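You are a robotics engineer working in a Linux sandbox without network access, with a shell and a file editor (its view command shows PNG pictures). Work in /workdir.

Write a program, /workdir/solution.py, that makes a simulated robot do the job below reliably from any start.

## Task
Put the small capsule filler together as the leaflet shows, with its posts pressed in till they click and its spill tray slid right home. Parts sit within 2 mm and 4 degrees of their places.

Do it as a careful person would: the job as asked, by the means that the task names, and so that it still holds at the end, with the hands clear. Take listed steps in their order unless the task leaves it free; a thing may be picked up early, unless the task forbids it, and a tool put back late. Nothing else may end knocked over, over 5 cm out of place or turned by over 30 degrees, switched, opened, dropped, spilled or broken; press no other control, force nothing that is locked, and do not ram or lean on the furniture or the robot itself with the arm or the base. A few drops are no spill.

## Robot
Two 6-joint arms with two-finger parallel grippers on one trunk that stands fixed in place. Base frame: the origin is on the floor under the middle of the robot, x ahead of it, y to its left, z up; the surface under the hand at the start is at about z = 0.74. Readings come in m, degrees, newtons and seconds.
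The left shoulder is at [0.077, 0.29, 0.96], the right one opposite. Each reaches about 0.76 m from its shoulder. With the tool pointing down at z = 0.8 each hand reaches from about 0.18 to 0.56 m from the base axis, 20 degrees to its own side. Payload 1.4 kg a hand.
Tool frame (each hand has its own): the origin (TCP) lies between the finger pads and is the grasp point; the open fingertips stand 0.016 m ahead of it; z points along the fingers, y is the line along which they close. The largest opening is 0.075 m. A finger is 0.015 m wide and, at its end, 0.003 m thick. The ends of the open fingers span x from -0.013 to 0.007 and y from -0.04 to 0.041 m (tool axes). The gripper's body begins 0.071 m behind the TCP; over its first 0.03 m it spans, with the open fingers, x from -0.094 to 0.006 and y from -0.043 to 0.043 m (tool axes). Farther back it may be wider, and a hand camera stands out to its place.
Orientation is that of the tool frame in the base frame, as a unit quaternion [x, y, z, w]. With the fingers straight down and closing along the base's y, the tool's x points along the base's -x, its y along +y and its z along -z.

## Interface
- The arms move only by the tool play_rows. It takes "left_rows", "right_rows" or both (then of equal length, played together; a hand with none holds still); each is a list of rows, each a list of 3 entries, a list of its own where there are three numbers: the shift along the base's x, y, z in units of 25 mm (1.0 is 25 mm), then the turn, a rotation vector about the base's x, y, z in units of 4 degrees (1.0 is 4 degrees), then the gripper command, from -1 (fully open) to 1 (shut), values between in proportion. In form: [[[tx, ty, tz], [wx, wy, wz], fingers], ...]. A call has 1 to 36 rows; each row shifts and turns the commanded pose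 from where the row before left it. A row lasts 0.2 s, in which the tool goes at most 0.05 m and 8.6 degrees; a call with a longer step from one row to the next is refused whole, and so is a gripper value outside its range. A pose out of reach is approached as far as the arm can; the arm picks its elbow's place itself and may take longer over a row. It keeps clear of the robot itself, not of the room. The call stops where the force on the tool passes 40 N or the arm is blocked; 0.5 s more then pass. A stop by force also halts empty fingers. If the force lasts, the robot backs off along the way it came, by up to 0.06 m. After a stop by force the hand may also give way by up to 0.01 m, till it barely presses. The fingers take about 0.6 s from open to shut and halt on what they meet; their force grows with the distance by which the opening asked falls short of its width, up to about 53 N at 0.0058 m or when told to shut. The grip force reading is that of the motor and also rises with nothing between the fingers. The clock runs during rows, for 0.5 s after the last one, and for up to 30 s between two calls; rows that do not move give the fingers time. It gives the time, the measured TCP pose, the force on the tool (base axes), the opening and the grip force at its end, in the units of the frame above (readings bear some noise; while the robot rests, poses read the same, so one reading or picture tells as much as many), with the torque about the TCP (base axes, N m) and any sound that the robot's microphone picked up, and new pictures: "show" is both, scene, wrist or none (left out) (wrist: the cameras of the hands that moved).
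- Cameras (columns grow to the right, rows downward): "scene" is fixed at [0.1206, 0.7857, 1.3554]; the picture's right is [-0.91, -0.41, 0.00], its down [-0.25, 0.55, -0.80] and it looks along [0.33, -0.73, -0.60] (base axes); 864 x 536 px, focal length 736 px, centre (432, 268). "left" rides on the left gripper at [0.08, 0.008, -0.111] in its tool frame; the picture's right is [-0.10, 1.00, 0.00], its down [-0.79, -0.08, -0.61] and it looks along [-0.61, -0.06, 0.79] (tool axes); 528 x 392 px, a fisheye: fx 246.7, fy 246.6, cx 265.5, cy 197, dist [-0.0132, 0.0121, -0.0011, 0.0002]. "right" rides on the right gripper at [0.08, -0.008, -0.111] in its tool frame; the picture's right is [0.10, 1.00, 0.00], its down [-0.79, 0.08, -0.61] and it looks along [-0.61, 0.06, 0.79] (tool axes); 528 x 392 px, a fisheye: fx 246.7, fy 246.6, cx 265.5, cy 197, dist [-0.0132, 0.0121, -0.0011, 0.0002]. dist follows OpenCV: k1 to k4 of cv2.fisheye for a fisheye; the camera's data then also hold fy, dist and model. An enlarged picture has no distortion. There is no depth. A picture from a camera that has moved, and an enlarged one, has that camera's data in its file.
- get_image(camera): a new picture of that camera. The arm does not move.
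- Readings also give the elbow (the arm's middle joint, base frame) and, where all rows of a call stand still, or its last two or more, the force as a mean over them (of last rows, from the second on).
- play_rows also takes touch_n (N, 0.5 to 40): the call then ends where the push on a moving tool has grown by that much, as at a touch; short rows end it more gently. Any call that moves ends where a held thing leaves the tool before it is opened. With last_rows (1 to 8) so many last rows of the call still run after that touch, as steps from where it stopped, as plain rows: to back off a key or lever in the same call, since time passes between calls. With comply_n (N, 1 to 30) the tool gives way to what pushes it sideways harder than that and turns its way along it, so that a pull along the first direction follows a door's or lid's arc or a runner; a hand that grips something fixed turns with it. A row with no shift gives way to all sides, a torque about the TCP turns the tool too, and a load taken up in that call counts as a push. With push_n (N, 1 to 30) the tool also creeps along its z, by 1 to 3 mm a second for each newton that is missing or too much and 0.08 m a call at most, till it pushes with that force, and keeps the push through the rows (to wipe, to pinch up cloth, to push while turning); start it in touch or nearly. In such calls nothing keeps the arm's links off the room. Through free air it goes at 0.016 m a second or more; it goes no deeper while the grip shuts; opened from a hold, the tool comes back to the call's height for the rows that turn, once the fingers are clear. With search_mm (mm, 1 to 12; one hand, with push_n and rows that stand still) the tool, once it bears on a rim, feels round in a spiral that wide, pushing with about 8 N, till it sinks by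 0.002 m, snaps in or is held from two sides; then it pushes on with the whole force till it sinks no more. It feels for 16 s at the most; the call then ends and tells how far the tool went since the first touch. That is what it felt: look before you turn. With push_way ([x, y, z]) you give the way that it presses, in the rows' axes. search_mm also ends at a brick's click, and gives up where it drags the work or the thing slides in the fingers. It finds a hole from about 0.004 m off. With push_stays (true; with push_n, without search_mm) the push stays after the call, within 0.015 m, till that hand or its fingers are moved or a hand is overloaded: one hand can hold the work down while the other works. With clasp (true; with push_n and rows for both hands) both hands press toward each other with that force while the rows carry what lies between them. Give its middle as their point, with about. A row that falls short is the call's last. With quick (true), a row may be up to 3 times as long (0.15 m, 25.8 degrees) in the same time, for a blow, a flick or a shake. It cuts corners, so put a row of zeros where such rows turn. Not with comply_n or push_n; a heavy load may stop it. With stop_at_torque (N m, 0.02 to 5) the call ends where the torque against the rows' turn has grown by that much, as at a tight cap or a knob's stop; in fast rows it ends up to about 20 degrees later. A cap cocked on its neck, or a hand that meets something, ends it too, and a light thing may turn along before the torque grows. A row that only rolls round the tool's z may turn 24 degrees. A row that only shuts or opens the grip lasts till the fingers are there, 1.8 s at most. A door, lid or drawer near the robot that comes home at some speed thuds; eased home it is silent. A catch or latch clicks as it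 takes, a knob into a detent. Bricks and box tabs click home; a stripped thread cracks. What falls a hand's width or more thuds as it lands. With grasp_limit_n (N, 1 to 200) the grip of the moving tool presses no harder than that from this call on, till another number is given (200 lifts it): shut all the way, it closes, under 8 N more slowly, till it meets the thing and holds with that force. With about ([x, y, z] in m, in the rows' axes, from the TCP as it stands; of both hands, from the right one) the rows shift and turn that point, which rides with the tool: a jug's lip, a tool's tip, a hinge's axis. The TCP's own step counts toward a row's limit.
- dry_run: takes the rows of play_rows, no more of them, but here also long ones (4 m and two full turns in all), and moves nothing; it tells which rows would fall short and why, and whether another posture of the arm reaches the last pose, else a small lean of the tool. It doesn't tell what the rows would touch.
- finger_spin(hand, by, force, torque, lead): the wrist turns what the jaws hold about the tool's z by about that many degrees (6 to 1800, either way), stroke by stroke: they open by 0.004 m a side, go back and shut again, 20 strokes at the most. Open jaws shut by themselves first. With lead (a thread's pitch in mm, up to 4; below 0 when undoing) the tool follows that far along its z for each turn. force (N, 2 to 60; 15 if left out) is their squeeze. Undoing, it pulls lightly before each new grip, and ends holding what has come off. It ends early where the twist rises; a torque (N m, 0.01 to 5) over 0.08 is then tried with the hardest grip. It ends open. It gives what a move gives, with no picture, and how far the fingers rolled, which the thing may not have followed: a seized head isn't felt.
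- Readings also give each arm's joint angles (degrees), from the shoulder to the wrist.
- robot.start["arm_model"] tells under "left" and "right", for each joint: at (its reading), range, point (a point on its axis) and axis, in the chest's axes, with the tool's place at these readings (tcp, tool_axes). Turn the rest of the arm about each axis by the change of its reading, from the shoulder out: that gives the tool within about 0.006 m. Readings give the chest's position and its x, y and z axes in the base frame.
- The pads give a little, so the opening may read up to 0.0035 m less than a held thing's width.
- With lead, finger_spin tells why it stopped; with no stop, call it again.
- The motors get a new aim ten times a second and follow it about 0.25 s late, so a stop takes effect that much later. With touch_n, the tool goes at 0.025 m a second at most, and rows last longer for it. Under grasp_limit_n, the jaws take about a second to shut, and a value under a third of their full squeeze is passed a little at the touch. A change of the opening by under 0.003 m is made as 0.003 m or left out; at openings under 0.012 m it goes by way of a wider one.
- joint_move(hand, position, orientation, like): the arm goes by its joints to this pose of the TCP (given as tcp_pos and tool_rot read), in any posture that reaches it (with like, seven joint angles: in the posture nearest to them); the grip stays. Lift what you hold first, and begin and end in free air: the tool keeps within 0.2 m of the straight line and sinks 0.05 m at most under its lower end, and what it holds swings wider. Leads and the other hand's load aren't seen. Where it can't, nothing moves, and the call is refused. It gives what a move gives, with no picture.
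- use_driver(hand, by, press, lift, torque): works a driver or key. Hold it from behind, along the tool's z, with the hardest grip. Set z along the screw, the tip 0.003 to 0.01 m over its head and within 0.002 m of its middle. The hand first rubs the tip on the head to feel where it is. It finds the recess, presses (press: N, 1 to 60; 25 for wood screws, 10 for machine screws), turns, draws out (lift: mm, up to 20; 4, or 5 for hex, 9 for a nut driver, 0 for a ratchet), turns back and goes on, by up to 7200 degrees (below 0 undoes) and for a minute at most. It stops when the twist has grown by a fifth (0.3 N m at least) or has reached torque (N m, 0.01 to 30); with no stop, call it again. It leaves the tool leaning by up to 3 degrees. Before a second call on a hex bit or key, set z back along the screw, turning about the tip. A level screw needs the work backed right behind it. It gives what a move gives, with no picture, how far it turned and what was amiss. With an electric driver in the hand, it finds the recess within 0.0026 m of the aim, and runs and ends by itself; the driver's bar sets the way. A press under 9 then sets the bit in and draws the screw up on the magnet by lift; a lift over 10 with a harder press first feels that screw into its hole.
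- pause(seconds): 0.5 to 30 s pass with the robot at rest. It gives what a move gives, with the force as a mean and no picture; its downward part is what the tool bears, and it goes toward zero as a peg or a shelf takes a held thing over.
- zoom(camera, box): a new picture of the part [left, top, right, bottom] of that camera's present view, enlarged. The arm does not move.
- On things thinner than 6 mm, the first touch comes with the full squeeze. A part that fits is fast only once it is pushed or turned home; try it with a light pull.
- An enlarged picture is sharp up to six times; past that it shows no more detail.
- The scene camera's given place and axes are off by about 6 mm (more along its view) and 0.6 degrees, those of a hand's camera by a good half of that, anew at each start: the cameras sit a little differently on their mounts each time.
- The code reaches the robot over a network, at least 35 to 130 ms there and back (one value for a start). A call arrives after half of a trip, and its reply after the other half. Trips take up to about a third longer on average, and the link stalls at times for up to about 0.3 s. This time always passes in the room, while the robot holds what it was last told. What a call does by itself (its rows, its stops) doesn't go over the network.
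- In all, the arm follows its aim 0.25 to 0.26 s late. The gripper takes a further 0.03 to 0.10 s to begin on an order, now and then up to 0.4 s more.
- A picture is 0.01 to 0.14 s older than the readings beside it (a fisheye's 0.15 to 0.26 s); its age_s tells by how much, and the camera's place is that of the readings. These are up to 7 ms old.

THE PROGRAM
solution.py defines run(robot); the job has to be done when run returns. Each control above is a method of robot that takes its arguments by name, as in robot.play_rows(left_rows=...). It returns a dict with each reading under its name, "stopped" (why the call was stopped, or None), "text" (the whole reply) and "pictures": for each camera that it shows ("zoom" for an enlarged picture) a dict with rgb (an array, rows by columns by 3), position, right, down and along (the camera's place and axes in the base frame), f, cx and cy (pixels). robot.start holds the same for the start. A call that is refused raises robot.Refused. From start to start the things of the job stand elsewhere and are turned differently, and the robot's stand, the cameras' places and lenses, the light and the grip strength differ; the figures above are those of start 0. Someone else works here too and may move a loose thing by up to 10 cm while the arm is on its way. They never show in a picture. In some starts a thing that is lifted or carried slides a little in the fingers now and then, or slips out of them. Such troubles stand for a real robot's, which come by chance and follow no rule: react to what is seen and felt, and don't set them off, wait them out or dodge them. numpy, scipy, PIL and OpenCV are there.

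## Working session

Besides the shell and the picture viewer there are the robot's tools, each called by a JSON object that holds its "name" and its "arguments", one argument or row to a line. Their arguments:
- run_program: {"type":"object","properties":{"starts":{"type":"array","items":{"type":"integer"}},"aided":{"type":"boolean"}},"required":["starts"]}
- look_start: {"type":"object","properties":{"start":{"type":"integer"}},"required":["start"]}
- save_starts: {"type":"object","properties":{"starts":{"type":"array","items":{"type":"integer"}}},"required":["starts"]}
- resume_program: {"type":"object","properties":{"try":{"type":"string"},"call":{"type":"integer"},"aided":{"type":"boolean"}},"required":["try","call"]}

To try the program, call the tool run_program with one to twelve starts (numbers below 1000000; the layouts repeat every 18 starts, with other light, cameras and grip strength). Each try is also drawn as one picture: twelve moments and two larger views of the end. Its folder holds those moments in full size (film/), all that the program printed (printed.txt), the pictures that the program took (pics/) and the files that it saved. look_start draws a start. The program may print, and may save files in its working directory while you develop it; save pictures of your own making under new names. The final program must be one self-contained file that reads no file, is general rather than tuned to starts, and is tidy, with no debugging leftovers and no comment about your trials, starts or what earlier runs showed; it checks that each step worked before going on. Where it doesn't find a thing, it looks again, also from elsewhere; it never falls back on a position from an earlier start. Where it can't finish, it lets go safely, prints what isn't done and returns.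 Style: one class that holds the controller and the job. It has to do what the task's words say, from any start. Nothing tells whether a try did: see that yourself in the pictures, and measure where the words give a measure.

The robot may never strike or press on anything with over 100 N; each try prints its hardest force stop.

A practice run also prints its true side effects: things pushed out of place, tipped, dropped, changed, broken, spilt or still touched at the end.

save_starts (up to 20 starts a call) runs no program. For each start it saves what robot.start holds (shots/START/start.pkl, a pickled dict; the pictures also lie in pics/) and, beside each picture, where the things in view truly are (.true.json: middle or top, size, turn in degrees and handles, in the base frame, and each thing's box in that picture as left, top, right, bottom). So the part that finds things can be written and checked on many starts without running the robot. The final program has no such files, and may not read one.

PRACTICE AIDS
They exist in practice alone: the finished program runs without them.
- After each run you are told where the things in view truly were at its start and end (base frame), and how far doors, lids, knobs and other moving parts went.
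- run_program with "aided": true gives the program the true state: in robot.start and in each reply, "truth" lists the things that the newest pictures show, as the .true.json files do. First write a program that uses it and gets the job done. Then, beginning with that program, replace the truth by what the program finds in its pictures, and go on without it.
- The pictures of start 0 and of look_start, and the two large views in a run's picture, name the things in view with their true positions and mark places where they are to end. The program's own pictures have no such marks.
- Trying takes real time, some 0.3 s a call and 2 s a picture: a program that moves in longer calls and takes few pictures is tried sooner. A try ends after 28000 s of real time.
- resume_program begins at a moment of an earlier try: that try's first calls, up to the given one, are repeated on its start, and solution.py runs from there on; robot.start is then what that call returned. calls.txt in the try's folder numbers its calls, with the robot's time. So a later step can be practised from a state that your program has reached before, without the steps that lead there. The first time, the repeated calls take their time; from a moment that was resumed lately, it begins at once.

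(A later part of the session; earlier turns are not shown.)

```bash
cd /workdir && cat dev/vis.py dev/shapes.py
```

```text
from types import SimpleNamespace as Record

import cv2
import numpy as np
from scipy.optimize import approx_fprime
from scipy.spatial import ConvexHull
from scipy.spatial.transform import Rotation

MM = 0.001
DEG = np.pi / 180
UP = np.array([0.0, 0.0, 1.0])
UNITS = np.array([MM, MM, MM, DEG, DEG, DEG])
SCALE = np.array([MM, MM, MM, 1, 1, 1])
HUES = {"red": (0, 14), "orange": (23, 12), "yellow": (46, 13), "blue": (215, 25)}


# ---- frames

def turn(vector):
    return cv2.Rodrigues(np.asarray(vector, float))[0]


def turn_vector(matrix):
    return cv2.Rodrigues(np.ascontiguousarray(matrix))[0].ravel()


def pose(place=(0, 0, 0), axes=None):
    result = np.eye(4)
    result[:3, 3] = place
    if axes is not None:
        result[:3, :3] = axes
    return result


def flat_pose(x, y, z, yaw=0.0):
    return pose((x, y, z), turn(UP * yaw))


def inverse(frame):
    return pose(-frame[:3, :3].T @ frame[:3, 3], frame[:3, :3].T)


def carry(frame, points):
    return np.asarray(points) @ frame[:3, :3].T + frame[:3, 3]


def nudge(frame, step):
    """Shift a frame by step[:3] and turn it about its own origin by step[3:]."""
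    return pose(frame[:3, 3] + step[:3], turn(step[3:]) @ frame[:3, :3])


def raised(frame, height):
    """A frame lifted by a height in mm."""
    return pose(frame[:3, 3] + UP * height * MM, frame[:3, :3])


def difference(frame, origin):
    """The step that nudges origin onto frame."""
    return np.r_[frame[:3, 3] - origin[:3, 3], turn_vector(frame[:3, :3] @ origin[:3, :3].T)]


def heading(frame):
    return np.arctan2(frame[1, 0], frame[0, 0])


def wrap(angle, period=2 * np.pi):
    return (angle + period / 2) % period - period / 2


def apart(one, other):
    """The level distance (mm) between two places."""
    return np.hypot(*(np.asarray(one)[:2] - np.asarray(other)[:2])) / MM


def tilt_of(frame):
    return np.arccos(min(1.0, frame[2, 2])) / DEG


def unit(vectors):
    return vectors / np.maximum(np.linalg.norm(vectors, axis=-1, keepdims=True), 1e-12)


# ---- shapes: edges as rows of point and direction, convex solids, upright rods (given in mm)

def line(a, b, step=2.5):
    a, b = np.array(a, float), np.array(b, float)
    count = max(1, round(np.linalg.norm(b - a) / step))
    return np.c_[a + (np.arange(count)[:, None] + 0.5) / count * (b - a), np.tile(unit(b - a), (count, 1))]


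def path(corners, step=2.5):
    return np.vstack([line(a, b, step) for a, b in zip(corners, corners[1:])])


def ring(x, y, z, radius, count=16, arc=(0, 360)):
    angle = (arc[0] + (np.arange(count) + 0.5) / count * (arc[1] - arc[0])) * DEG
    c, s = np.cos(angle), np.sin(angle)
    return np.c_[x + radius * c, y + radius * s, z + 0 * c, -s, c, 0 * c]


def outline(half_x, half_y, z, radius=0.0, y=0.0, step=2.5):
    a, b = half_x - radius, half_y - radius
    edges = [line((-a, y + s * half_y, z), (a, y + s * half_y, z), step) for s in (1, -1)]
    edges += [line((s * half_x, y - b, z), (s * half_x, y + b, z), step) for s in (1, -1)]
    if radius > 2:
        for k, (sx, sy) in enumerate(((1, 1), (-1, 1), (-1, -1), (1, -1))):
            edges.append(ring(sx * a, y + sy * b, z, radius, 3, (90 * k, 90 * k + 90)))
    return np.vstack(edges)


def mirrored(edges):
    return np.vstack([edges, edges * [-1, 1, 1, -1, 1, 1]])


def hull(points):
    convex = ConvexHull(np.array(points, float) * MM)
    return Record(corners=convex.points[convex.vertices], planes=np.unique(convex.equations.round(7), axis=0))


def block(xs, ys, zs):
    return hull([(x, y, z) for x in xs for y in ys for z in zs])


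def prism(edges, z0, z1):
    return hull([(x, y, z) for x, y in edges[:, :2] for z in (z0, z1)])


def cylinder(radius, z0, z1):
    return prism(ring(0, 0, 0, radius, 20), z0, z1)


def shape(edges, solids=(), rods=(), colour=None, spots=((0, 0, 0),)):
    """A rod is (x, y, z0, z1, radius). The spots are places on the top that show the colour."""
    edges = np.vstack(edges) * SCALE
    skin = [ring(x, y, z, radius, 8)[:, :3] * MM for x, y, z0, z1, radius in rods for z in np.arange(z1, z0, -5)]
    return Record(edges=edges, solids=list(solids), rods=np.reshape(rods, (-1, 5)).astype(float), colour=colour,
                  spots=np.array(spots, float)[:, :3] * MM, points=np.vstack([edges[::2, :3]] + skin))


def joined(whole, part, place):
    """The shape of a whole with a part set on it at a place (mm)."""
    x, y, z = place
    shift = np.array(place) * MM
    solids = [Record(corners=solid.corners + shift, planes=solid.planes - np.outer(solid.planes[:, :3] @ shift, (0, 0, 0, 1)))
              for solid in part.solids]
    return Record(edges=np.vstack([whole.edges, part.edges + np.r_[shift, 0, 0, 0]]), solids=whole.solids + solids,
                  rods=np.vstack([whole.rods, part.rods + (x, y, z, z, 0)]), colour=None, spots=whole.spots,
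                  points=np.vstack([whole.points, part.points + shift]))


def size_of(part):
    """The middle of a shape and its radius (mm)."""
    middle = (part.points.min(0) + part.points.max(0)) / 2
    return middle, np.linalg.norm(part.points - middle, axis=1).max() / MM


def distance(one, one_frame, other, other_frame):
    """About how far apart (mm) two shapes are; below 0 where they overlap."""
    relative, nearest = inverse(one_frame) @ other_frame, np.inf
    for part, points in ((one, carry(relative, other.points)), (other, carry(inverse(relative), one.points))):
        for solid in part.solids:
            nearest = min(nearest, (solid.planes[:, :3] @ points.T + solid.planes[:, 3:]).max(0).min())
    return nearest / MM


def edges_seen(part, frame, view):
    """The edges of a part that it does not hide from the view itself, in the part's own frame."""
    eye = carry(inverse(frame), view.camera[:3, 3])
    edges = [part.edges]
    for x, y, z0, z1, radius in part.rods:
        offset = eye[:2] / MM - (x, y)
        opening = np.arccos(min(1.0, radius / np.linalg.norm(offset)))
        for angle in np.arctan2(offset[1], offset[0]) + np.array([opening, -opening]):
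            px, py = x + radius * np.cos(angle), y + radius * np.sin(angle)
            edges.append(line((px, py, z0), (px, py, z1), 1.5) * SCALE)
    edges = np.vstack(edges)
    for solid in part.solids:
        at_edge = edges[:, :3] @ solid.planes[:, :3].T + solid.planes[:, 3] + 0.1 * MM
        slope = (eye - edges[:, :3]) @ solid.planes[:, :3].T
        cut = -at_edge / np.where(np.abs(slope) < 1e-12, 1e-12, slope)
        edges = edges[np.where(slope < 0, cut, 0).max(1).clip(0) >= np.where(slope >= 0, cut, 1).min(1)]
    return edges


# ---- pictures

def camera_frame(picture):
    axes = np.array([picture["right"], picture["down"], picture["along"]]).T
    return pose(picture["position"], Rotation.from_matrix(axes).as_matrix())


def make_view(picture, camera):
    rgb = picture["rgb"]
    tone = cv2.GaussianBlur(np.log(rgb.astype(np.float32) + 25), (0, 0), 0.9)
    grain = float(np.median(np.linalg.norm(tone[:, 2:] - tone[:, :-2], axis=2)))
    clear = np.zeros(rgb.shape[:2], np.uint8)
    clear[3:-3, 3:-3] = 1
    return Record(rgb=rgb, tone=tone, floor=3 * max(grain, 0.004) + 0.02, f=picture["f"], camera=camera, clear=clear,
                  centre=np.array([picture["cx"], picture["cy"]]) - 0.5)


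def project(view, points):
    local = carry(inverse(view.camera), points)
    return view.f * local[..., :2] / np.maximum(local[..., 2:], 1e-3) + view.centre


def on_plane(view, pixels, z):
    flat = (np.asarray(pixels, float) - view.centre) / view.f
    way = np.concatenate([flat, np.ones_like(flat[..., :1])], -1) @ view.camera[:3, :3].T
    return view.camera[:3, 3] + way * ((z - view.camera[2, 3]) / np.minimum(way[..., 2:], -1e-3))


def is_clear(view, pixels):
    spot = np.clip(pixels + 0.5, 0, np.array(view.clear.shape[::-1]) - 1).astype(int)
    return view.clear[spot[..., 1], spot[..., 0]] > 0


def covered(view, part, frame, margin=1.2 * MM):
    """The view without what lies behind a part."""
    clear = view.clear.copy()
    width = int(2 * margin * view.f / np.linalg.norm(frame[:3, 3] - view.camera[:3, 3])) + 4
    for solid in part.solids:
        corners = cv2.convexHull(project(view, carry(frame, solid.corners)).clip(-2e4, 2e4).astype(np.int32))
        cv2.fillConvexPoly(clear, corners, 0)
        cv2.polylines(clear, [corners], True, 0, width)
    return Record(**{**vars(view), "clear": clear})


def in_picture(view, frame, edges):
    """Pixels, edge normals, and how a nudge of the frame moves each edge along its normal."""
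    world = carry(frame, edges[:, :3])
    local = carry(inverse(view.camera), world)
    depth = np.maximum(local[:, 2:], 1e-3)
    flat = local[:, :2] / depth
    way = edges[:, 3:] @ frame[:3, :3].T @ view.camera[:3, :3]
    tangent = unit(way[:, :2] - flat * way[:, 2:])
    normal = np.c_[-tangent[:, 1], tangent[:, 0]]
    pull = (np.c_[normal, -(normal * flat).sum(1)] * view.f / depth) @ view.camera[:3, :3].T
    return view.f * flat + view.centre, normal, np.c_[pull, np.cross(world - frame[:3, 3], pull)]


def edge_peaks(view, pixels, normals, span):
    """Offsets and strengths (0 to 1) of the picture's edges across each model edge."""
    offsets = np.arange(-span - 2, span + 2.1, 1.0)
    along = np.c_[normals[:, 1], -normals[:, 0]]
    profile = 0
    for slide in (-1.5, 0, 1.5):
        spots = ((pixels + slide * along)[:, None] + offsets[:, None] * normals[:, None]).astype(np.float32)
        profile = profile + cv2.remap(view.tone, spots[..., 0], spots[..., 1], cv2.INTER_LINEAR,
                                      borderMode=cv2.BORDER_REPLICATE) / 3
    slope = np.linalg.norm(profile[:, 2:] - profile[:, :-2], axis=2)
    before, middle, after = slope[:, :-2], slope[:, 1:-1], slope[:, 2:]
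    places = offsets[2:-2] + 0.5 * ((before - after) / np.minimum(before - 2 * middle + after, -1e-9)).clip(-1, 1)
    strength = middle ** 2 / (middle ** 2 + view.floor ** 2) * (middle / (middle + 0.1) + 1) / 2
    return places, strength * ((middle >= before) & (middle > after))


def spread(shift, lift, tilt, yaw):
    """A covariance from deviations in mm and degrees."""
    return np.diag(np.square(np.array([shift, shift, lift, tilt, tilt, yaw]) * UNITS))


def refine(sights, frame, prior, blur=2.0, about=None):
    """Fit a frame to (view, shape) pairs. prior is its covariance about `about`, blur the first tolerance in mm.

    The result holds the frame, the share of edges found, their count and the fit's information matrix."""
    about = frame if about is None else about
    prior_weight = np.linalg.inv(prior)
    seen = [(view, edges_seen(part, frame, view)) for view, part in sights]
    result = Record(frame=frame, score=0.0, count=0, info=np.zeros((6, 6)))
    for width in (blur, 0.7 * blur, 0.45 * blur, 0.3 * blur, 0.2, 0.15):
        data = []
        for view, edges in seen:
            pixels, normals, jacobian = in_picture(view, frame, edges)
            keep = is_clear(view, pixels)
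            if keep.sum() >= 10:
                sigma = max(0.7, max(width, 0.15) * MM * np.median(np.linalg.norm(jacobian[keep, :3], axis=1)))
                data.append((jacobian[keep], sigma) + edge_peaks(view, pixels[keep], normals[keep], int(3 * sigma + 2)))
        if not data:
            return Record(frame=frame, score=0.0, count=0, info=np.zeros((6, 6)))
        step, offset = np.zeros(6), difference(frame, about)
        for _ in range(4):
            info, gradient, found, count = np.zeros((6, 6)), np.zeros(6), 0.0, 0
            for jacobian, sigma, places, strength in data:
                belief = strength * np.exp(-0.5 * ((places - (jacobian @ step)[:, None]) / sigma) ** 2)
                total = belief.sum(1)
                weight = total / (total + 0.15) / (2 * sigma) ** 2
                info += jacobian.T @ (jacobian * weight[:, None])
                gradient += jacobian.T @ (weight * (belief * places).sum(1) / (total + 1e-12))
                found += belief.max(1).sum()
                count += len(total)
            step = np.linalg.solve(info + prior_weight, gradient - prior_weight @ offset)
        frame = nudge(frame, step)
        result = Record(frame=frame, score=found / count, count=count, info=info)
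    return result


def edge_layers(view, corner, cell, size):
    """How near each cell of a level grid lies to an edge of the picture, for eight directions."""
    dx, dy = (cv2.Sobel(view.tone, cv2.CV_32F, *order) / 4 for order in ((1, 0), (0, 1)))
    xx, yy, xy = (cv2.GaussianBlur((a * b) @ np.ones(3, np.float32), (0, 0), 0.7) for a, b in ((dx, dx), (dy, dy), (dx, dy)))
    angle = 0.5 * np.arctan2(2 * xy, xx - yy)
    power = np.hypot(xx - yy, 2 * xy)
    columns, rows = np.meshgrid(*(np.arange(n, dtype=np.float32) for n in power.shape[::-1]))
    sides = [cv2.remap(power, columns + s * np.cos(angle), rows + s * np.sin(angle), cv2.INTER_LINEAR) for s in (1, -1)]
    crest = (power >= np.maximum(*sides)) & (power > 0.2 * view.floor ** 2) & (view.clear > 0)
    pixels = np.c_[columns[crest], rows[crest]]
    here = on_plane(view, pixels, corner[2])
    way = on_plane(view, pixels + np.c_[-np.sin(angle[crest]), np.cos(angle[crest])], corner[2]) - here
    weight = power[crest] / (power[crest] + view.floor ** 2) * np.linalg.norm(way, axis=1) / cell
    cells = np.round((here - corner)[:, :2] / cell).astype(int)
    keep = ((cells >= 0) & (cells < size)).all(1)
    index, weight, angle = cells[keep] @ (size, 1), weight[keep], np.arctan2(way[keep, 1], way[keep, 0])
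    layers = []
    for k in range(8):
        layer = np.bincount(index, weight * np.cos(angle - k * np.pi / 8) ** 16, size * size).reshape(size, size)
        layer = np.minimum(cv2.GaussianBlur(layer.astype(np.float32), (0, 0), 1.0) * 2.5, 1)
        layers.append(layer - cv2.blur(layer, (11, 11)))
    return layers


def colour_layer(view, corner, cell, size, colour):
    """Which cells of a level grid show a colour."""
    pixels = project(view, corner + cell * np.moveaxis(np.mgrid[:size, :size, :1][..., 0], 0, -1)).astype(np.float32)
    rgb = cv2.remap(cv2.blur(view.rgb, (3, 3)), pixels[..., 0], pixels[..., 1], cv2.INTER_LINEAR, borderMode=cv2.BORDER_REPLICATE)
    hue, saturation, value = cv2.split(cv2.cvtColor(rgb.astype(np.float32) + 2, cv2.COLOR_RGB2HSV))
    if colour in HUES:
        middle, width = HUES[colour]
        match = (np.abs(wrap(hue - middle, 360)) < width) & (saturation > 0.3)
    elif colour == "black":
        match = (value < 0.65 * np.percentile(view.rgb.max(2), 70)) & (saturation < 0.55)
    elif colour == "white":
        pale = value * (1 - saturation)
        match = (pale > 1.12 * cv2.morphologyEx(pale, cv2.MORPH_OPEN, np.ones((int(0.024 / cell),) * 2))) & (saturation < 0.27)
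    else:
        match = saturation < 0.35
    return (match & is_clear(view, pixels)).astype(np.float32)


def search(view, part, frame, reach, yaws, prior, cell=1.5, tries=3):
    """Fits of a part, best first, from level shifts within reach (mm) at each of the yaws (degrees)."""
    height = np.median(carry(frame, part.spots)[:, 2])
    middle = on_plane(view, project(view, np.r_[frame[:2, 3], height]), height)
    patterns = []
    for yaw in yaws:
        turned = nudge(frame, np.r_[0, 0, 0, UP * yaw * DEG])
        edges = edges_seen(part, turned, view)
        edges = edges[::len(edges) // 200 + 1]
        here, ahead, spots = (on_plane(view, project(view, carry(turned, points)), height) - middle
                              for points in (edges[:, :3], edges[:, :3] + MM * edges[:, 3:], part.spots))
        layer = np.round(np.arctan2(*(ahead - here)[:, 1::-1].T) / (np.pi / 8)).astype(int) % 8
        patterns.append((turned, layer, *(np.round(points[:, :2] / (cell * MM)).astype(int) for points in (here, spots))))
    steps = int(reach / cell)
    border = min(400, max(np.abs(np.vstack(pattern[2:])).max() for pattern in patterns) + 8)
    grid = (middle - np.array([1, 1, 0]) * (steps + border) * cell * MM, cell * MM, 2 * (steps + border) + 1)
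    layers = edge_layers(view, *grid)
    tints = colour_layer(view, *grid, part.colour) if part.colour else np.ones_like(layers[0])
    guesses, span = [], 2 * steps + 1
    for turned, layer, cells, spots in patterns:
        cells, spots = (np.clip(points + border, 0, 2 * border) for points in (cells, spots))
        tint = sum(tints[i:i + span, j:j + span] for i, j in spots) / len(spots)
        scores = sum(layers[k][i:i + span, j:j + span] for k, (i, j) in zip(layer, cells)) / len(layer) * np.minimum(0.1 + 1.5 * tint, 1)
        for _ in range(tries):
            i, j = np.unravel_index(scores.argmax(), scores.shape)
            guesses.append((scores[i, j], tint[i, j], nudge(turned, np.array([i - steps, j - steps, 0, 0, 0, 0]) * cell * MM)))
            scores[max(0, i - 2):i + 3, max(0, j - 2):j + 3] = -1
    fits = []
    for _, tint, guess in sorted(guesses, key=lambda guess: -guess[0])[:tries]:
        fit = refine([(view, part)], guess, prior, cell)
        rough = refine([(view, part)], guess, prior, max(cell, size_of(part)[1] / 17))
        fit = max(fit, refine([(view, part)], rough.frame, prior, cell, guess), key=lambda fit: fit.score)
        whole = len(edges_seen(part, fit.frame, view))
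        fit.score *= min(0.4 + 1.5 * tint, 1) * min(1, fit.count / (0.4 * whole))
        fits.append(fit)
    return sorted(fits, key=lambda fit: -fit.score)
from vis import *

# ---- the parts (mm, origin at the middle of the underside)

POST_PLACES = [(x, y) for y in (-16, 16) for x in (62, -62)]
BASE_TOP, PIN, COLLAR, POST_LENGTH, SPACER_LENGTH = 16, 10, 3, 67, 18
POST_TOP = BASE_TOP - PIN + POST_LENGTH
TAMPER_PINS = 10
SOCKET_PLACES, SOCKET_ROW = (-84, -28, 28, 84), 85
FINGERTIP = 13.2


def lattice(xs, ys, z):
    return [(x, y, z) for x in xs for y in ys]


def base_shape():
    lip = [(47.5, -24.3, 22.2), (54.2, -24.3, 22.2), (54.2, 30.8, 22.2), (47.5, 30.8, 22.2), (47.5, -24.3, 22.2)]
    edges = [outline(76, 40, z, 6.3) for z in (1.9, 15)]
    edges += [ring(x, y, BASE_TOP, 5, 20) for x, y in POST_PLACES]
    edges += [mirrored(path(lip)), mirrored(line((54.2, -24.3, BASE_TOP), (54.2, 30.8, BASE_TOP)))]
    edges += [line((-47.5, y, z), (47.5, y, z)) for y in (28.6, 30.8) for z in (BASE_TOP, 19.5)]
    solids = [prism(outline(76, 40, 0, 6.3), 1.9, 15), block((-47.5, 47.5), (28.6, 30.8), (15, 19.5))]
    for side in (1, -1):
        solids += [block((side * x, side * 54.2), (-24.3, 30.8), (z, 22.2)) for x, z in ((47.5, 19.5), (51, 15))]
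    return shape(edges, solids, colour="grey", spots=lattice((-70, -35, 0, 35, 70), (-34, 0, 34), BASE_TOP))


def spill_shape():
    edges = [outline(45.9, 28, 7.5), outline(43.5, 25.6, 7.5), outline(43.5, 25.6, 2.7),
             line((-45.9, 28, 0), (45.9, 28, 0)), mirrored(line((11, -28, 0), (45.9, -28, 0))),
             mirrored(line((45.9, -28, 2.5), (45.9, 28, 2.5)))]
    for z in (0, 2.5):
        edges += [mirrored(path([(45.9, -28, z), (50, -28, z), (50, 24, z), (47, 28, z)])),
                  mirrored(line((11, -28, z), (11, -41.5, z)))]
    edges += [outline(10.75, 5.85, z, 1, -48, 1.5) for z in (0.7, 17.3)]
    edges += [mirrored(line((10.75, y, 2.6), (10.75, y, 17), 1.5)) for y in (-42.15, -53.85)]
    solids = [hull([(side * x, y, z) for side in (1, -1) for x, y in ((50, -28), (50, 24), (47, 28)) for z in (0, 2.5)]),
              block((-11, 11), (-42, -27), (0, 2.5)), block((-10.75, 10.75), (-53.85, -42.15), (0.7, 17.3))]
    for side in (1, -1):
        solids += [block((-45.9, 45.9), (side * 25.6, side * 28), (1, 7.5)), block((side * 43.5, side * 45.9), (-28, 28), (1, 7.5))]
    return shape(edges, solids, colour="orange", spots=lattice((-35, 0, 35), (-18, 18), 5) + lattice((-6, 6), (-35, -42, -49), 5))


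def plate_shape(thickness, colour):
    edges = [outline(72.95, 26.85, z, 5.1) for z in (0.5, thickness - 0.6)]
    edges += [ring(x, y, thickness - 0.6, 4.5, 16) for x, y in POST_PLACES]
    edges += [ring(12 * i - 42, 12 * j, thickness - 0.4, 3.8, 8) for i in range(8) for j in (-1, 0, 1)]
    spots = lattice((-45, -15, 15, 45), (-21, 21), thickness) + lattice((-62, 62), (0,), thickness)
    return shape(edges, [prism(outline(72.95, 26.85, 0, 5.1), 0.5, thickness - 0.6)], colour=colour, spots=spots)


def tamper_shape():
    edges = [outline(49, 18.85, z, step=2) for z in (TAMPER_PINS + 0.2, 14.1)] + [outline(29.3, 6.35, 34, 2, step=4)]
    solids = [block((-49, 49), (-18.85, 18.85), (TAMPER_PINS + 0.2, 14.1)), block((-29.3, 29.3), (-6.35, 6.35), (14, 34))]
    tamper = shape(edges, solids, colour="black", spots=lattice((-42, -15, 15, 42), (-13, 0, 13), 14))
    tamper.points = np.vstack([tamper.points, np.array(lattice((-42, 42), (-12, 12), 0)) * MM])
    return tamper


def spacer_shape():
    top = SPACER_LENGTH
    rims = [ring(0, 0, z, radius, 24) for z, radius in ((0, 6.5), (0.5, 7), (top - 0.5, 7), (top, 6.5))]
    bore = [ring(0, 0, z, 4.9, 24) for z in (0, top)]
    return shape(rims + bore, [hull(np.vstack(rims)[:, :3])], [(0, 0, 0.5, top - 0.5, 7)], "white", ring(0, 0, top, 5.7, 8))


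def lying(part, spots):
    """A round part with colour spots along its side, for when it lies with its x up."""
    return Record(**{**vars(part), "spots": np.array(spots, float) * MM})


def post_shape():
    shoulder, neck = PIN + COLLAR, POST_LENGTH - 4
    edges = [ring(0, 0, z, 6, 24) for z in (PIN, shoulder)] + [ring(0, 0, POST_LENGTH, 2.15, 12), ring(0, 0, 1, 4, 16)]
    solids = [cylinder(4, shoulder, neck), cylinder(6, PIN, shoulder), cylinder(4, 1, PIN)]
    return shape(edges, solids, [(0, 0, shoulder, neck, 4), (0, 0, 1, PIN, 4)], spots=ring(0, 0, shoulder, 5, 8))


def socket_shape():
    return shape([ring(0, 0, z, 10, 24) for z in (0, PIN)], [cylinder(10, 0, PIN)], [(0, 0, 0, PIN, 10)], spots=[(0, 0, PIN)])


def tray_shape(colour):
    edges = [outline(135, 140, 0, 10, step=6), outline(135, 140, 8, 10, step=6), outline(132, 137, 8, 8, step=6)]
    spots = lattice((-120, 120), (-100, -50, 0, 50, 100), 8) + lattice((-60, 0, 60), (-125, 125), 8)
    return shape(edges, [block((-132, 132), (-137, 137), (0, 4))], colour=colour, spots=spots)


def finger_shape(gap):
    """Both fingers and the gripper's body in the tool's frame, at an opening in mm."""
    levels = [(FINGERTIP, 7, -5.3, 0, 2.7), (FINGERTIP - 27, 6.7, -29, 0.65, 7.6), (FINGERTIP - 66, 6, -80, 3.3, 24.1)]
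    edges, solids = [], [block((-94, 9), (-65, 65), (-100, FINGERTIP - 66))]
    for side in (1, -1):
        tip, knee, root = ([(x, side * (gap / 2 + y), z) for x, y in ((front, inner), (front, outer), (back, outer), (back, inner))]
                           for z, front, back, inner, outer in levels)
        edges += [path([tip[1], knee[1], root[1]], 1.5), line(tip[3], knee[3], 1.5), line(tip[0], tip[1], 0.6), line(tip[0], tip[3], 1.5)]
        solids += [hull(tip + knee), hull(knee + root)]
    return shape(edges, solids, spots=[(7, 0, FINGERTIP)])


def hand_shape(gap):
    """The fingers, the gripper's body and the camera, for keeping them clear of things."""
    hand = finger_shape(gap)
    hand.solids[0] = block((-94, 9), (-62, 62), (-105, -66))
    hand.solids.append(block((70, 106), (-22, 22), (-140, -104)))
    hand.points = np.vstack([hand.points] + [solid.corners for solid in hand.solids])
    return hand


def kind(name, part, good, period=360, rest=np.eye(4), weight=0.2, slack=0.7, grips=()):
    """A sort of thing. good is the share of its edges that proves it, period the turn after which it looks the same
    (0 if round), rest its frame as it lies on a level place, slack how far (degrees) it may tilt there."""
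    return Record(name=name, part=name.replace("lying ", "").replace("racked ", ""), shape=part, good=good, period=period,
                  rest=rest, weight=weight, slack=slack, grips=grips)


def grips(place, width, opening, headings, leans, easiest=8, tip=0):
    """Ways to take a thing, with the fingertips down to a place (mm, on the level that it rests on)."""
    return [Record(place=np.array(place) * MM, width=width, opening=opening, heading=yaw, lean=lean,
                   tip=tip * np.cos(yaw * DEG), cost=abs(lean - easiest) / 20) for yaw in headings for lean in leans]


def all_kinds():
    round_about, both_ways = (0, 30, -30, 60, -60, 90, -90), (0, 180)
    leans, steep = (-8, 0, 8, 16, 24, 32), (-32, -22, 0, 15, 30, 42)
    plate_grips = grips((0, 0, 1.5), 54, 68, both_ways, leans, 4)
    post_grips = grips((0, 0, 44), 8, 22, round_about, (6, 13, 20, 28), 13)
    kinds = [
        kind("post tray", tray_shape("blue"), 0.4, 180),
        kind("plate tray", tray_shape("grey"), 0.4, 180),
        kind("socket", socket_shape(), 0.5, 0),
        kind("base", base_shape(), 0.4, weight=5, grips=grips((0, -4.5, 5.6), 71, 75, both_ways, leans, tip=8)),
        kind("spill tray", spill_shape(), 0.45, slack=2,
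             grips=grips((0, -48, 5), 21.5, 36, (90, -90), leans) + grips((0, -48, 6), 12, 24, both_ways, leans)),
        kind("racked post", joined(socket_shape(), post_shape(), (0, 0, 0)), 0.36, 0, slack=1, grips=post_grips),
        kind("post", post_shape(), 0.36, 0, slack=2, grips=post_grips),
        kind("lying post", lying(post_shape(), [(4, 0, z) for z in (5, 20, 35, 50)]), 0.4, 360,
             pose((44 * MM, 0, 6.5 * MM), turn((0, -92.3 * DEG, 0))), grips=grips((0, 0, 1), 8, 24, both_ways, steep)),
        kind("spacer", spacer_shape(), 0.52, 0, grips=grips((0, 0, 7), 14, 28, round_about, (4, 13, 22, 32), 13)),
        kind("lying spacer", lying(spacer_shape(), [(7, 0, z) for z in (3, 7, 11, 15)]), 0.45, 180,
             pose((9 * MM, 0, 7 * MM), turn((0, -90 * DEG, 0))), grips=grips((0, 0, 1.5), 14, 30, both_ways, steep)),
        kind("blue plate", plate_shape(9, "blue"), 0.48, 180, weight=0.7, slack=1.5, grips=plate_grips),
        kind("yellow plate", plate_shape(9, "yellow"), 0.48, 180, weight=0.7, slack=1.5, grips=plate_grips),
        kind("red plate", plate_shape(12, "red"), 0.48, 180, weight=0.9, slack=1.5, grips=plate_grips),
        kind("tamper", tamper_shape(), 0.5, 180, weight=0.5, slack=4, grips=grips((0, 0, 19), 13, 30, both_ways, leans)),
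    ]
    return {each.name: each for each in kinds}
```

```bash
cd /workdir && cat dev/arms.py
```

```text
from shapes import *

# ---- the arms

JOINTS = [0, 1, 3, 4, 5, 6]
STIFFNESS = np.array([80, 80, 80, 10, 10, 10])
FRICTION = np.array([0.27, 0.75, 0.4, 0.35, 0.4, 0.38]) * DEG
WIDEST = 75
PLATFORM_EDGE = (130, 830)
HAND_BALLS = np.array([(88, 0, -122, 53), (-55, 0, -82, 82), (0, 0, 0, 45)])
PINCH = np.array([1, 0, FINGERTIP - 3]) * MM


def pointing(yaw, lean=0.0, tip=0.0):
    """Tool axes: fingers down, heading by yaw, leaning ahead and to the side (degrees)."""
    return Rotation.from_euler("ZYX", [yaw, -lean, tip], degrees=True).as_matrix() @ np.diag([-1.0, 1, -1])


def grip_pose(grip, stance):
    """The tool's frame for a grip on a thing that rests at a stance."""
    tool = pose((0, 0, 0), pointing(grip.heading, grip.lean, grip.tip))
    tips = np.array([(x, y * grip.width / 2, FINGERTIP) for x in (7, -5) for y in (1, -1)]) * MM
    tool[:3, 3] = grip.place - np.r_[carry(tool, PINCH)[:2], carry(tool, tips)[:, 2].min()]
    return stance @ tool


def read_pose(reply, side):
    return pose(reply[side + "_tcp_pos"], Rotation.from_quat(reply[side + "_tool_rot"]).as_matrix())


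def make_arm(start, side):
    model, chest = start["arm_model"][side], np.array(start["chest position"])
    home = pose(model["tcp"] + chest, Rotation.from_matrix(np.transpose(model["tool_axes"])).as_matrix())
    lens = {key: value for key, value in start["pictures"][side].items() if key != "rgb"}
    mount = inverse(read_pose(start, side)) @ camera_frame(lens)
    return Record(side=side, home=home, zero=np.array(model["at"])[JOINTS] * DEG, limits=np.array(model["range"])[JOINTS].T * DEG,
                  points=np.array(model["point"])[JOINTS] + chest, axes=unit(np.array(model["axis"])[JOINTS]),
                  lens=lens, given_mount=mount, mount=mount, offsets=np.zeros(6), bias=np.zeros(6), friction=FRICTION.copy(),
                  shift=np.zeros(3), aim=None, opening=WIDEST, held=None, parked=False, adrift=False)


def forward(arm, joints):
    """The tool's frame and its Jacobian."""
    rotation, shift, axes, points = np.eye(3), np.zeros(3), np.empty((6, 3)), np.empty((6, 3))
    for k, angle in enumerate(joints - arm.zero):
        axes[k], points[k] = rotation @ arm.axes[k], rotation @ arm.points[k] + shift
        rotation = rotation @ turn(arm.axes[k] * angle)
        shift = points[k] - rotation @ arm.points[k]
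    tool = pose(shift, rotation) @ arm.home
    jacobian = np.vstack([np.cross(axes, tool[:3, 3] - points).T, axes.T])
    tool[:3, 3] += arm.shift
    return tool, jacobian


def bearing(arm, place):
    x, y = np.asarray(place)[:2] - arm.points[0, :2] - arm.shift[:2]
    return np.arctan2(y, x)


def solve(arm, tool, joints=None):
    """Joint angles that put the tool at a frame, and by how much (m) they miss it."""
    if joints is None:
        azimuth, sense = bearing(arm, carry(tool, (-0.044, 0, -0.16))), np.sign(arm.axes[0, 2])
        roll = wrap(np.arctan2(-tool[0, 1], tool[1, 1]) - azimuth)
        joints = np.array([sense * azimuth, 0.5, 1.7, 0.8, np.pi / 2, -sense * roll])
    for _ in range(16):
        frame, jacobian = forward(arm, joints)
        error = difference(tool, frame)
        if np.abs(error).max() < 3e-5:
            break
        step = np.linalg.solve(jacobian.T @ jacobian + 2e-5 * np.eye(6), jacobian.T @ error)
        joints = joints + step * min(1, 0.5 / np.abs(step).max())
        joints[2] = max(joints[2], 20 * DEG)
    return joints, np.abs(error * (1, 1, 1, 0.2, 0.2, 0.2)).max()


def strain(arm, tool):
    """0 for an easy pose, growing toward the ends of the arm's reach, infinite beyond them."""
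    shoulder = arm.points[0] + arm.shift
    if not 150 < apart(carry(tool, (-0.044, 0, -0.2)), shoulder) < 560 or apart(carry(tool, arm.mount[:3, 3]), shoulder) < 110:
        return np.inf
    joints, miss = solve(arm, tool)
    joints = joints - arm.offsets
    room = min((joints - arm.limits[0]).min(), (arm.limits[1] - joints).min(), joints[2] - 24 * DEG) / DEG
    balls = (carry(forward(arm, joints)[0], HAND_BALLS[:, :3] * MM) - arm.shift) / MM
    ahead, above = (balls[:, ::2] - PLATFORM_EDGE).clip(0).T
    if miss > 0.5 * MM or room < 4 or (np.hypot(ahead, above) - HAND_BALLS[:, 3]).min() < 6 or balls[:, 0].min() < 75:
        return np.inf
    over_platform = np.clip((HAND_BALLS[:, 3] + 25 - ahead).max() / 25, 0, 1)
    return max(0, 1 - room / 18) * 2 + max(0, 1 - joints[2] / (75 * DEG)) * 2 + over_platform


def adjust(arms, sightings):
    """Fit each arm's joint offsets, camera mount and shift to sightings of the fingers and of things that lie level."""
    marks = {sighting.mark: sighting.frame for sighting in sightings if sighting.mark}
    columns = {arm.side: np.arange(15) + 15 * k for k, arm in enumerate(arms)}
    columns.update({mark: np.arange(3) + 30 + 3 * k for k, mark in enumerate(marks)})

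    def errors(x, sighting):
        arm = sighting.arm
        camera, place = nudge(arm.given_mount, x[6:12] * UNITS), np.eye(4)
        if sighting.mark:
            camera = pose(x[12:15] * MM - arm.shift) @ forward(arm, sighting.joints + x[:6] * DEG)[0] @ camera
            place = nudge(marks[sighting.mark], np.r_[x[15:17], 0, 0, 0, x[17]] * UNITS)
        return sighting.weight @ (difference(camera @ sighting.seen, place) / UNITS)

    prior = np.diag(np.r_[np.tile((1, 1.2, 1.2, 3.5, 2.5, 3, 4, 4, 4, 0.4, 0.4, 0.4, 99, 99, 99), 2), np.full(3 * len(marks), 99.0)] ** -2)
    x, terms = np.zeros(len(prior)), []
    for arm in arms:
        x[columns[arm.side]] = np.r_[arm.offsets / DEG, difference(arm.mount, arm.given_mount) / UNITS, arm.shift / MM]
        usual = forward(arm, solve(arm, pose((0.38, 0.6 * arm.points[0, 1], 0.85), pointing(0)))[0])[1]
        fingertip = np.c_[usual[:3] * DEG / MM, np.zeros((3, 6)), np.eye(3)] / 5
        prior[np.ix_(columns[arm.side], columns[arm.side])] += fingertip.T @ fingertip
    for sighting in sightings:
        used = np.r_[columns[sighting.arm.side], columns.get(sighting.mark, [])].astype(int)
        terms.append((sighting, used, approx_fprime(x[used], errors, 0.01, sighting)))
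    for tolerance in (30, 6, 3, 2.5, 2.5):
        normal, gradient = prior.copy(), prior @ x
        for sighting, used, jacobian in terms:
            error = errors(x[used], sighting)
            weight = 1 / (1 + error @ error / tolerance ** 2 / 2)
            normal[np.ix_(used, used)] += weight * jacobian.T @ jacobian
            gradient[used] += weight * jacobian.T @ error
        x -= np.linalg.solve(normal, gradient)
    for arm in arms:
        found = x[columns[arm.side]]
        arm.offsets, arm.mount, arm.shift = found[:6] * DEG, nudge(arm.given_mount, found[6:12] * UNITS), found[12:] * MM
    return [np.linalg.norm(errors(x[used], sighting)) for sighting, used, _ in terms]
```

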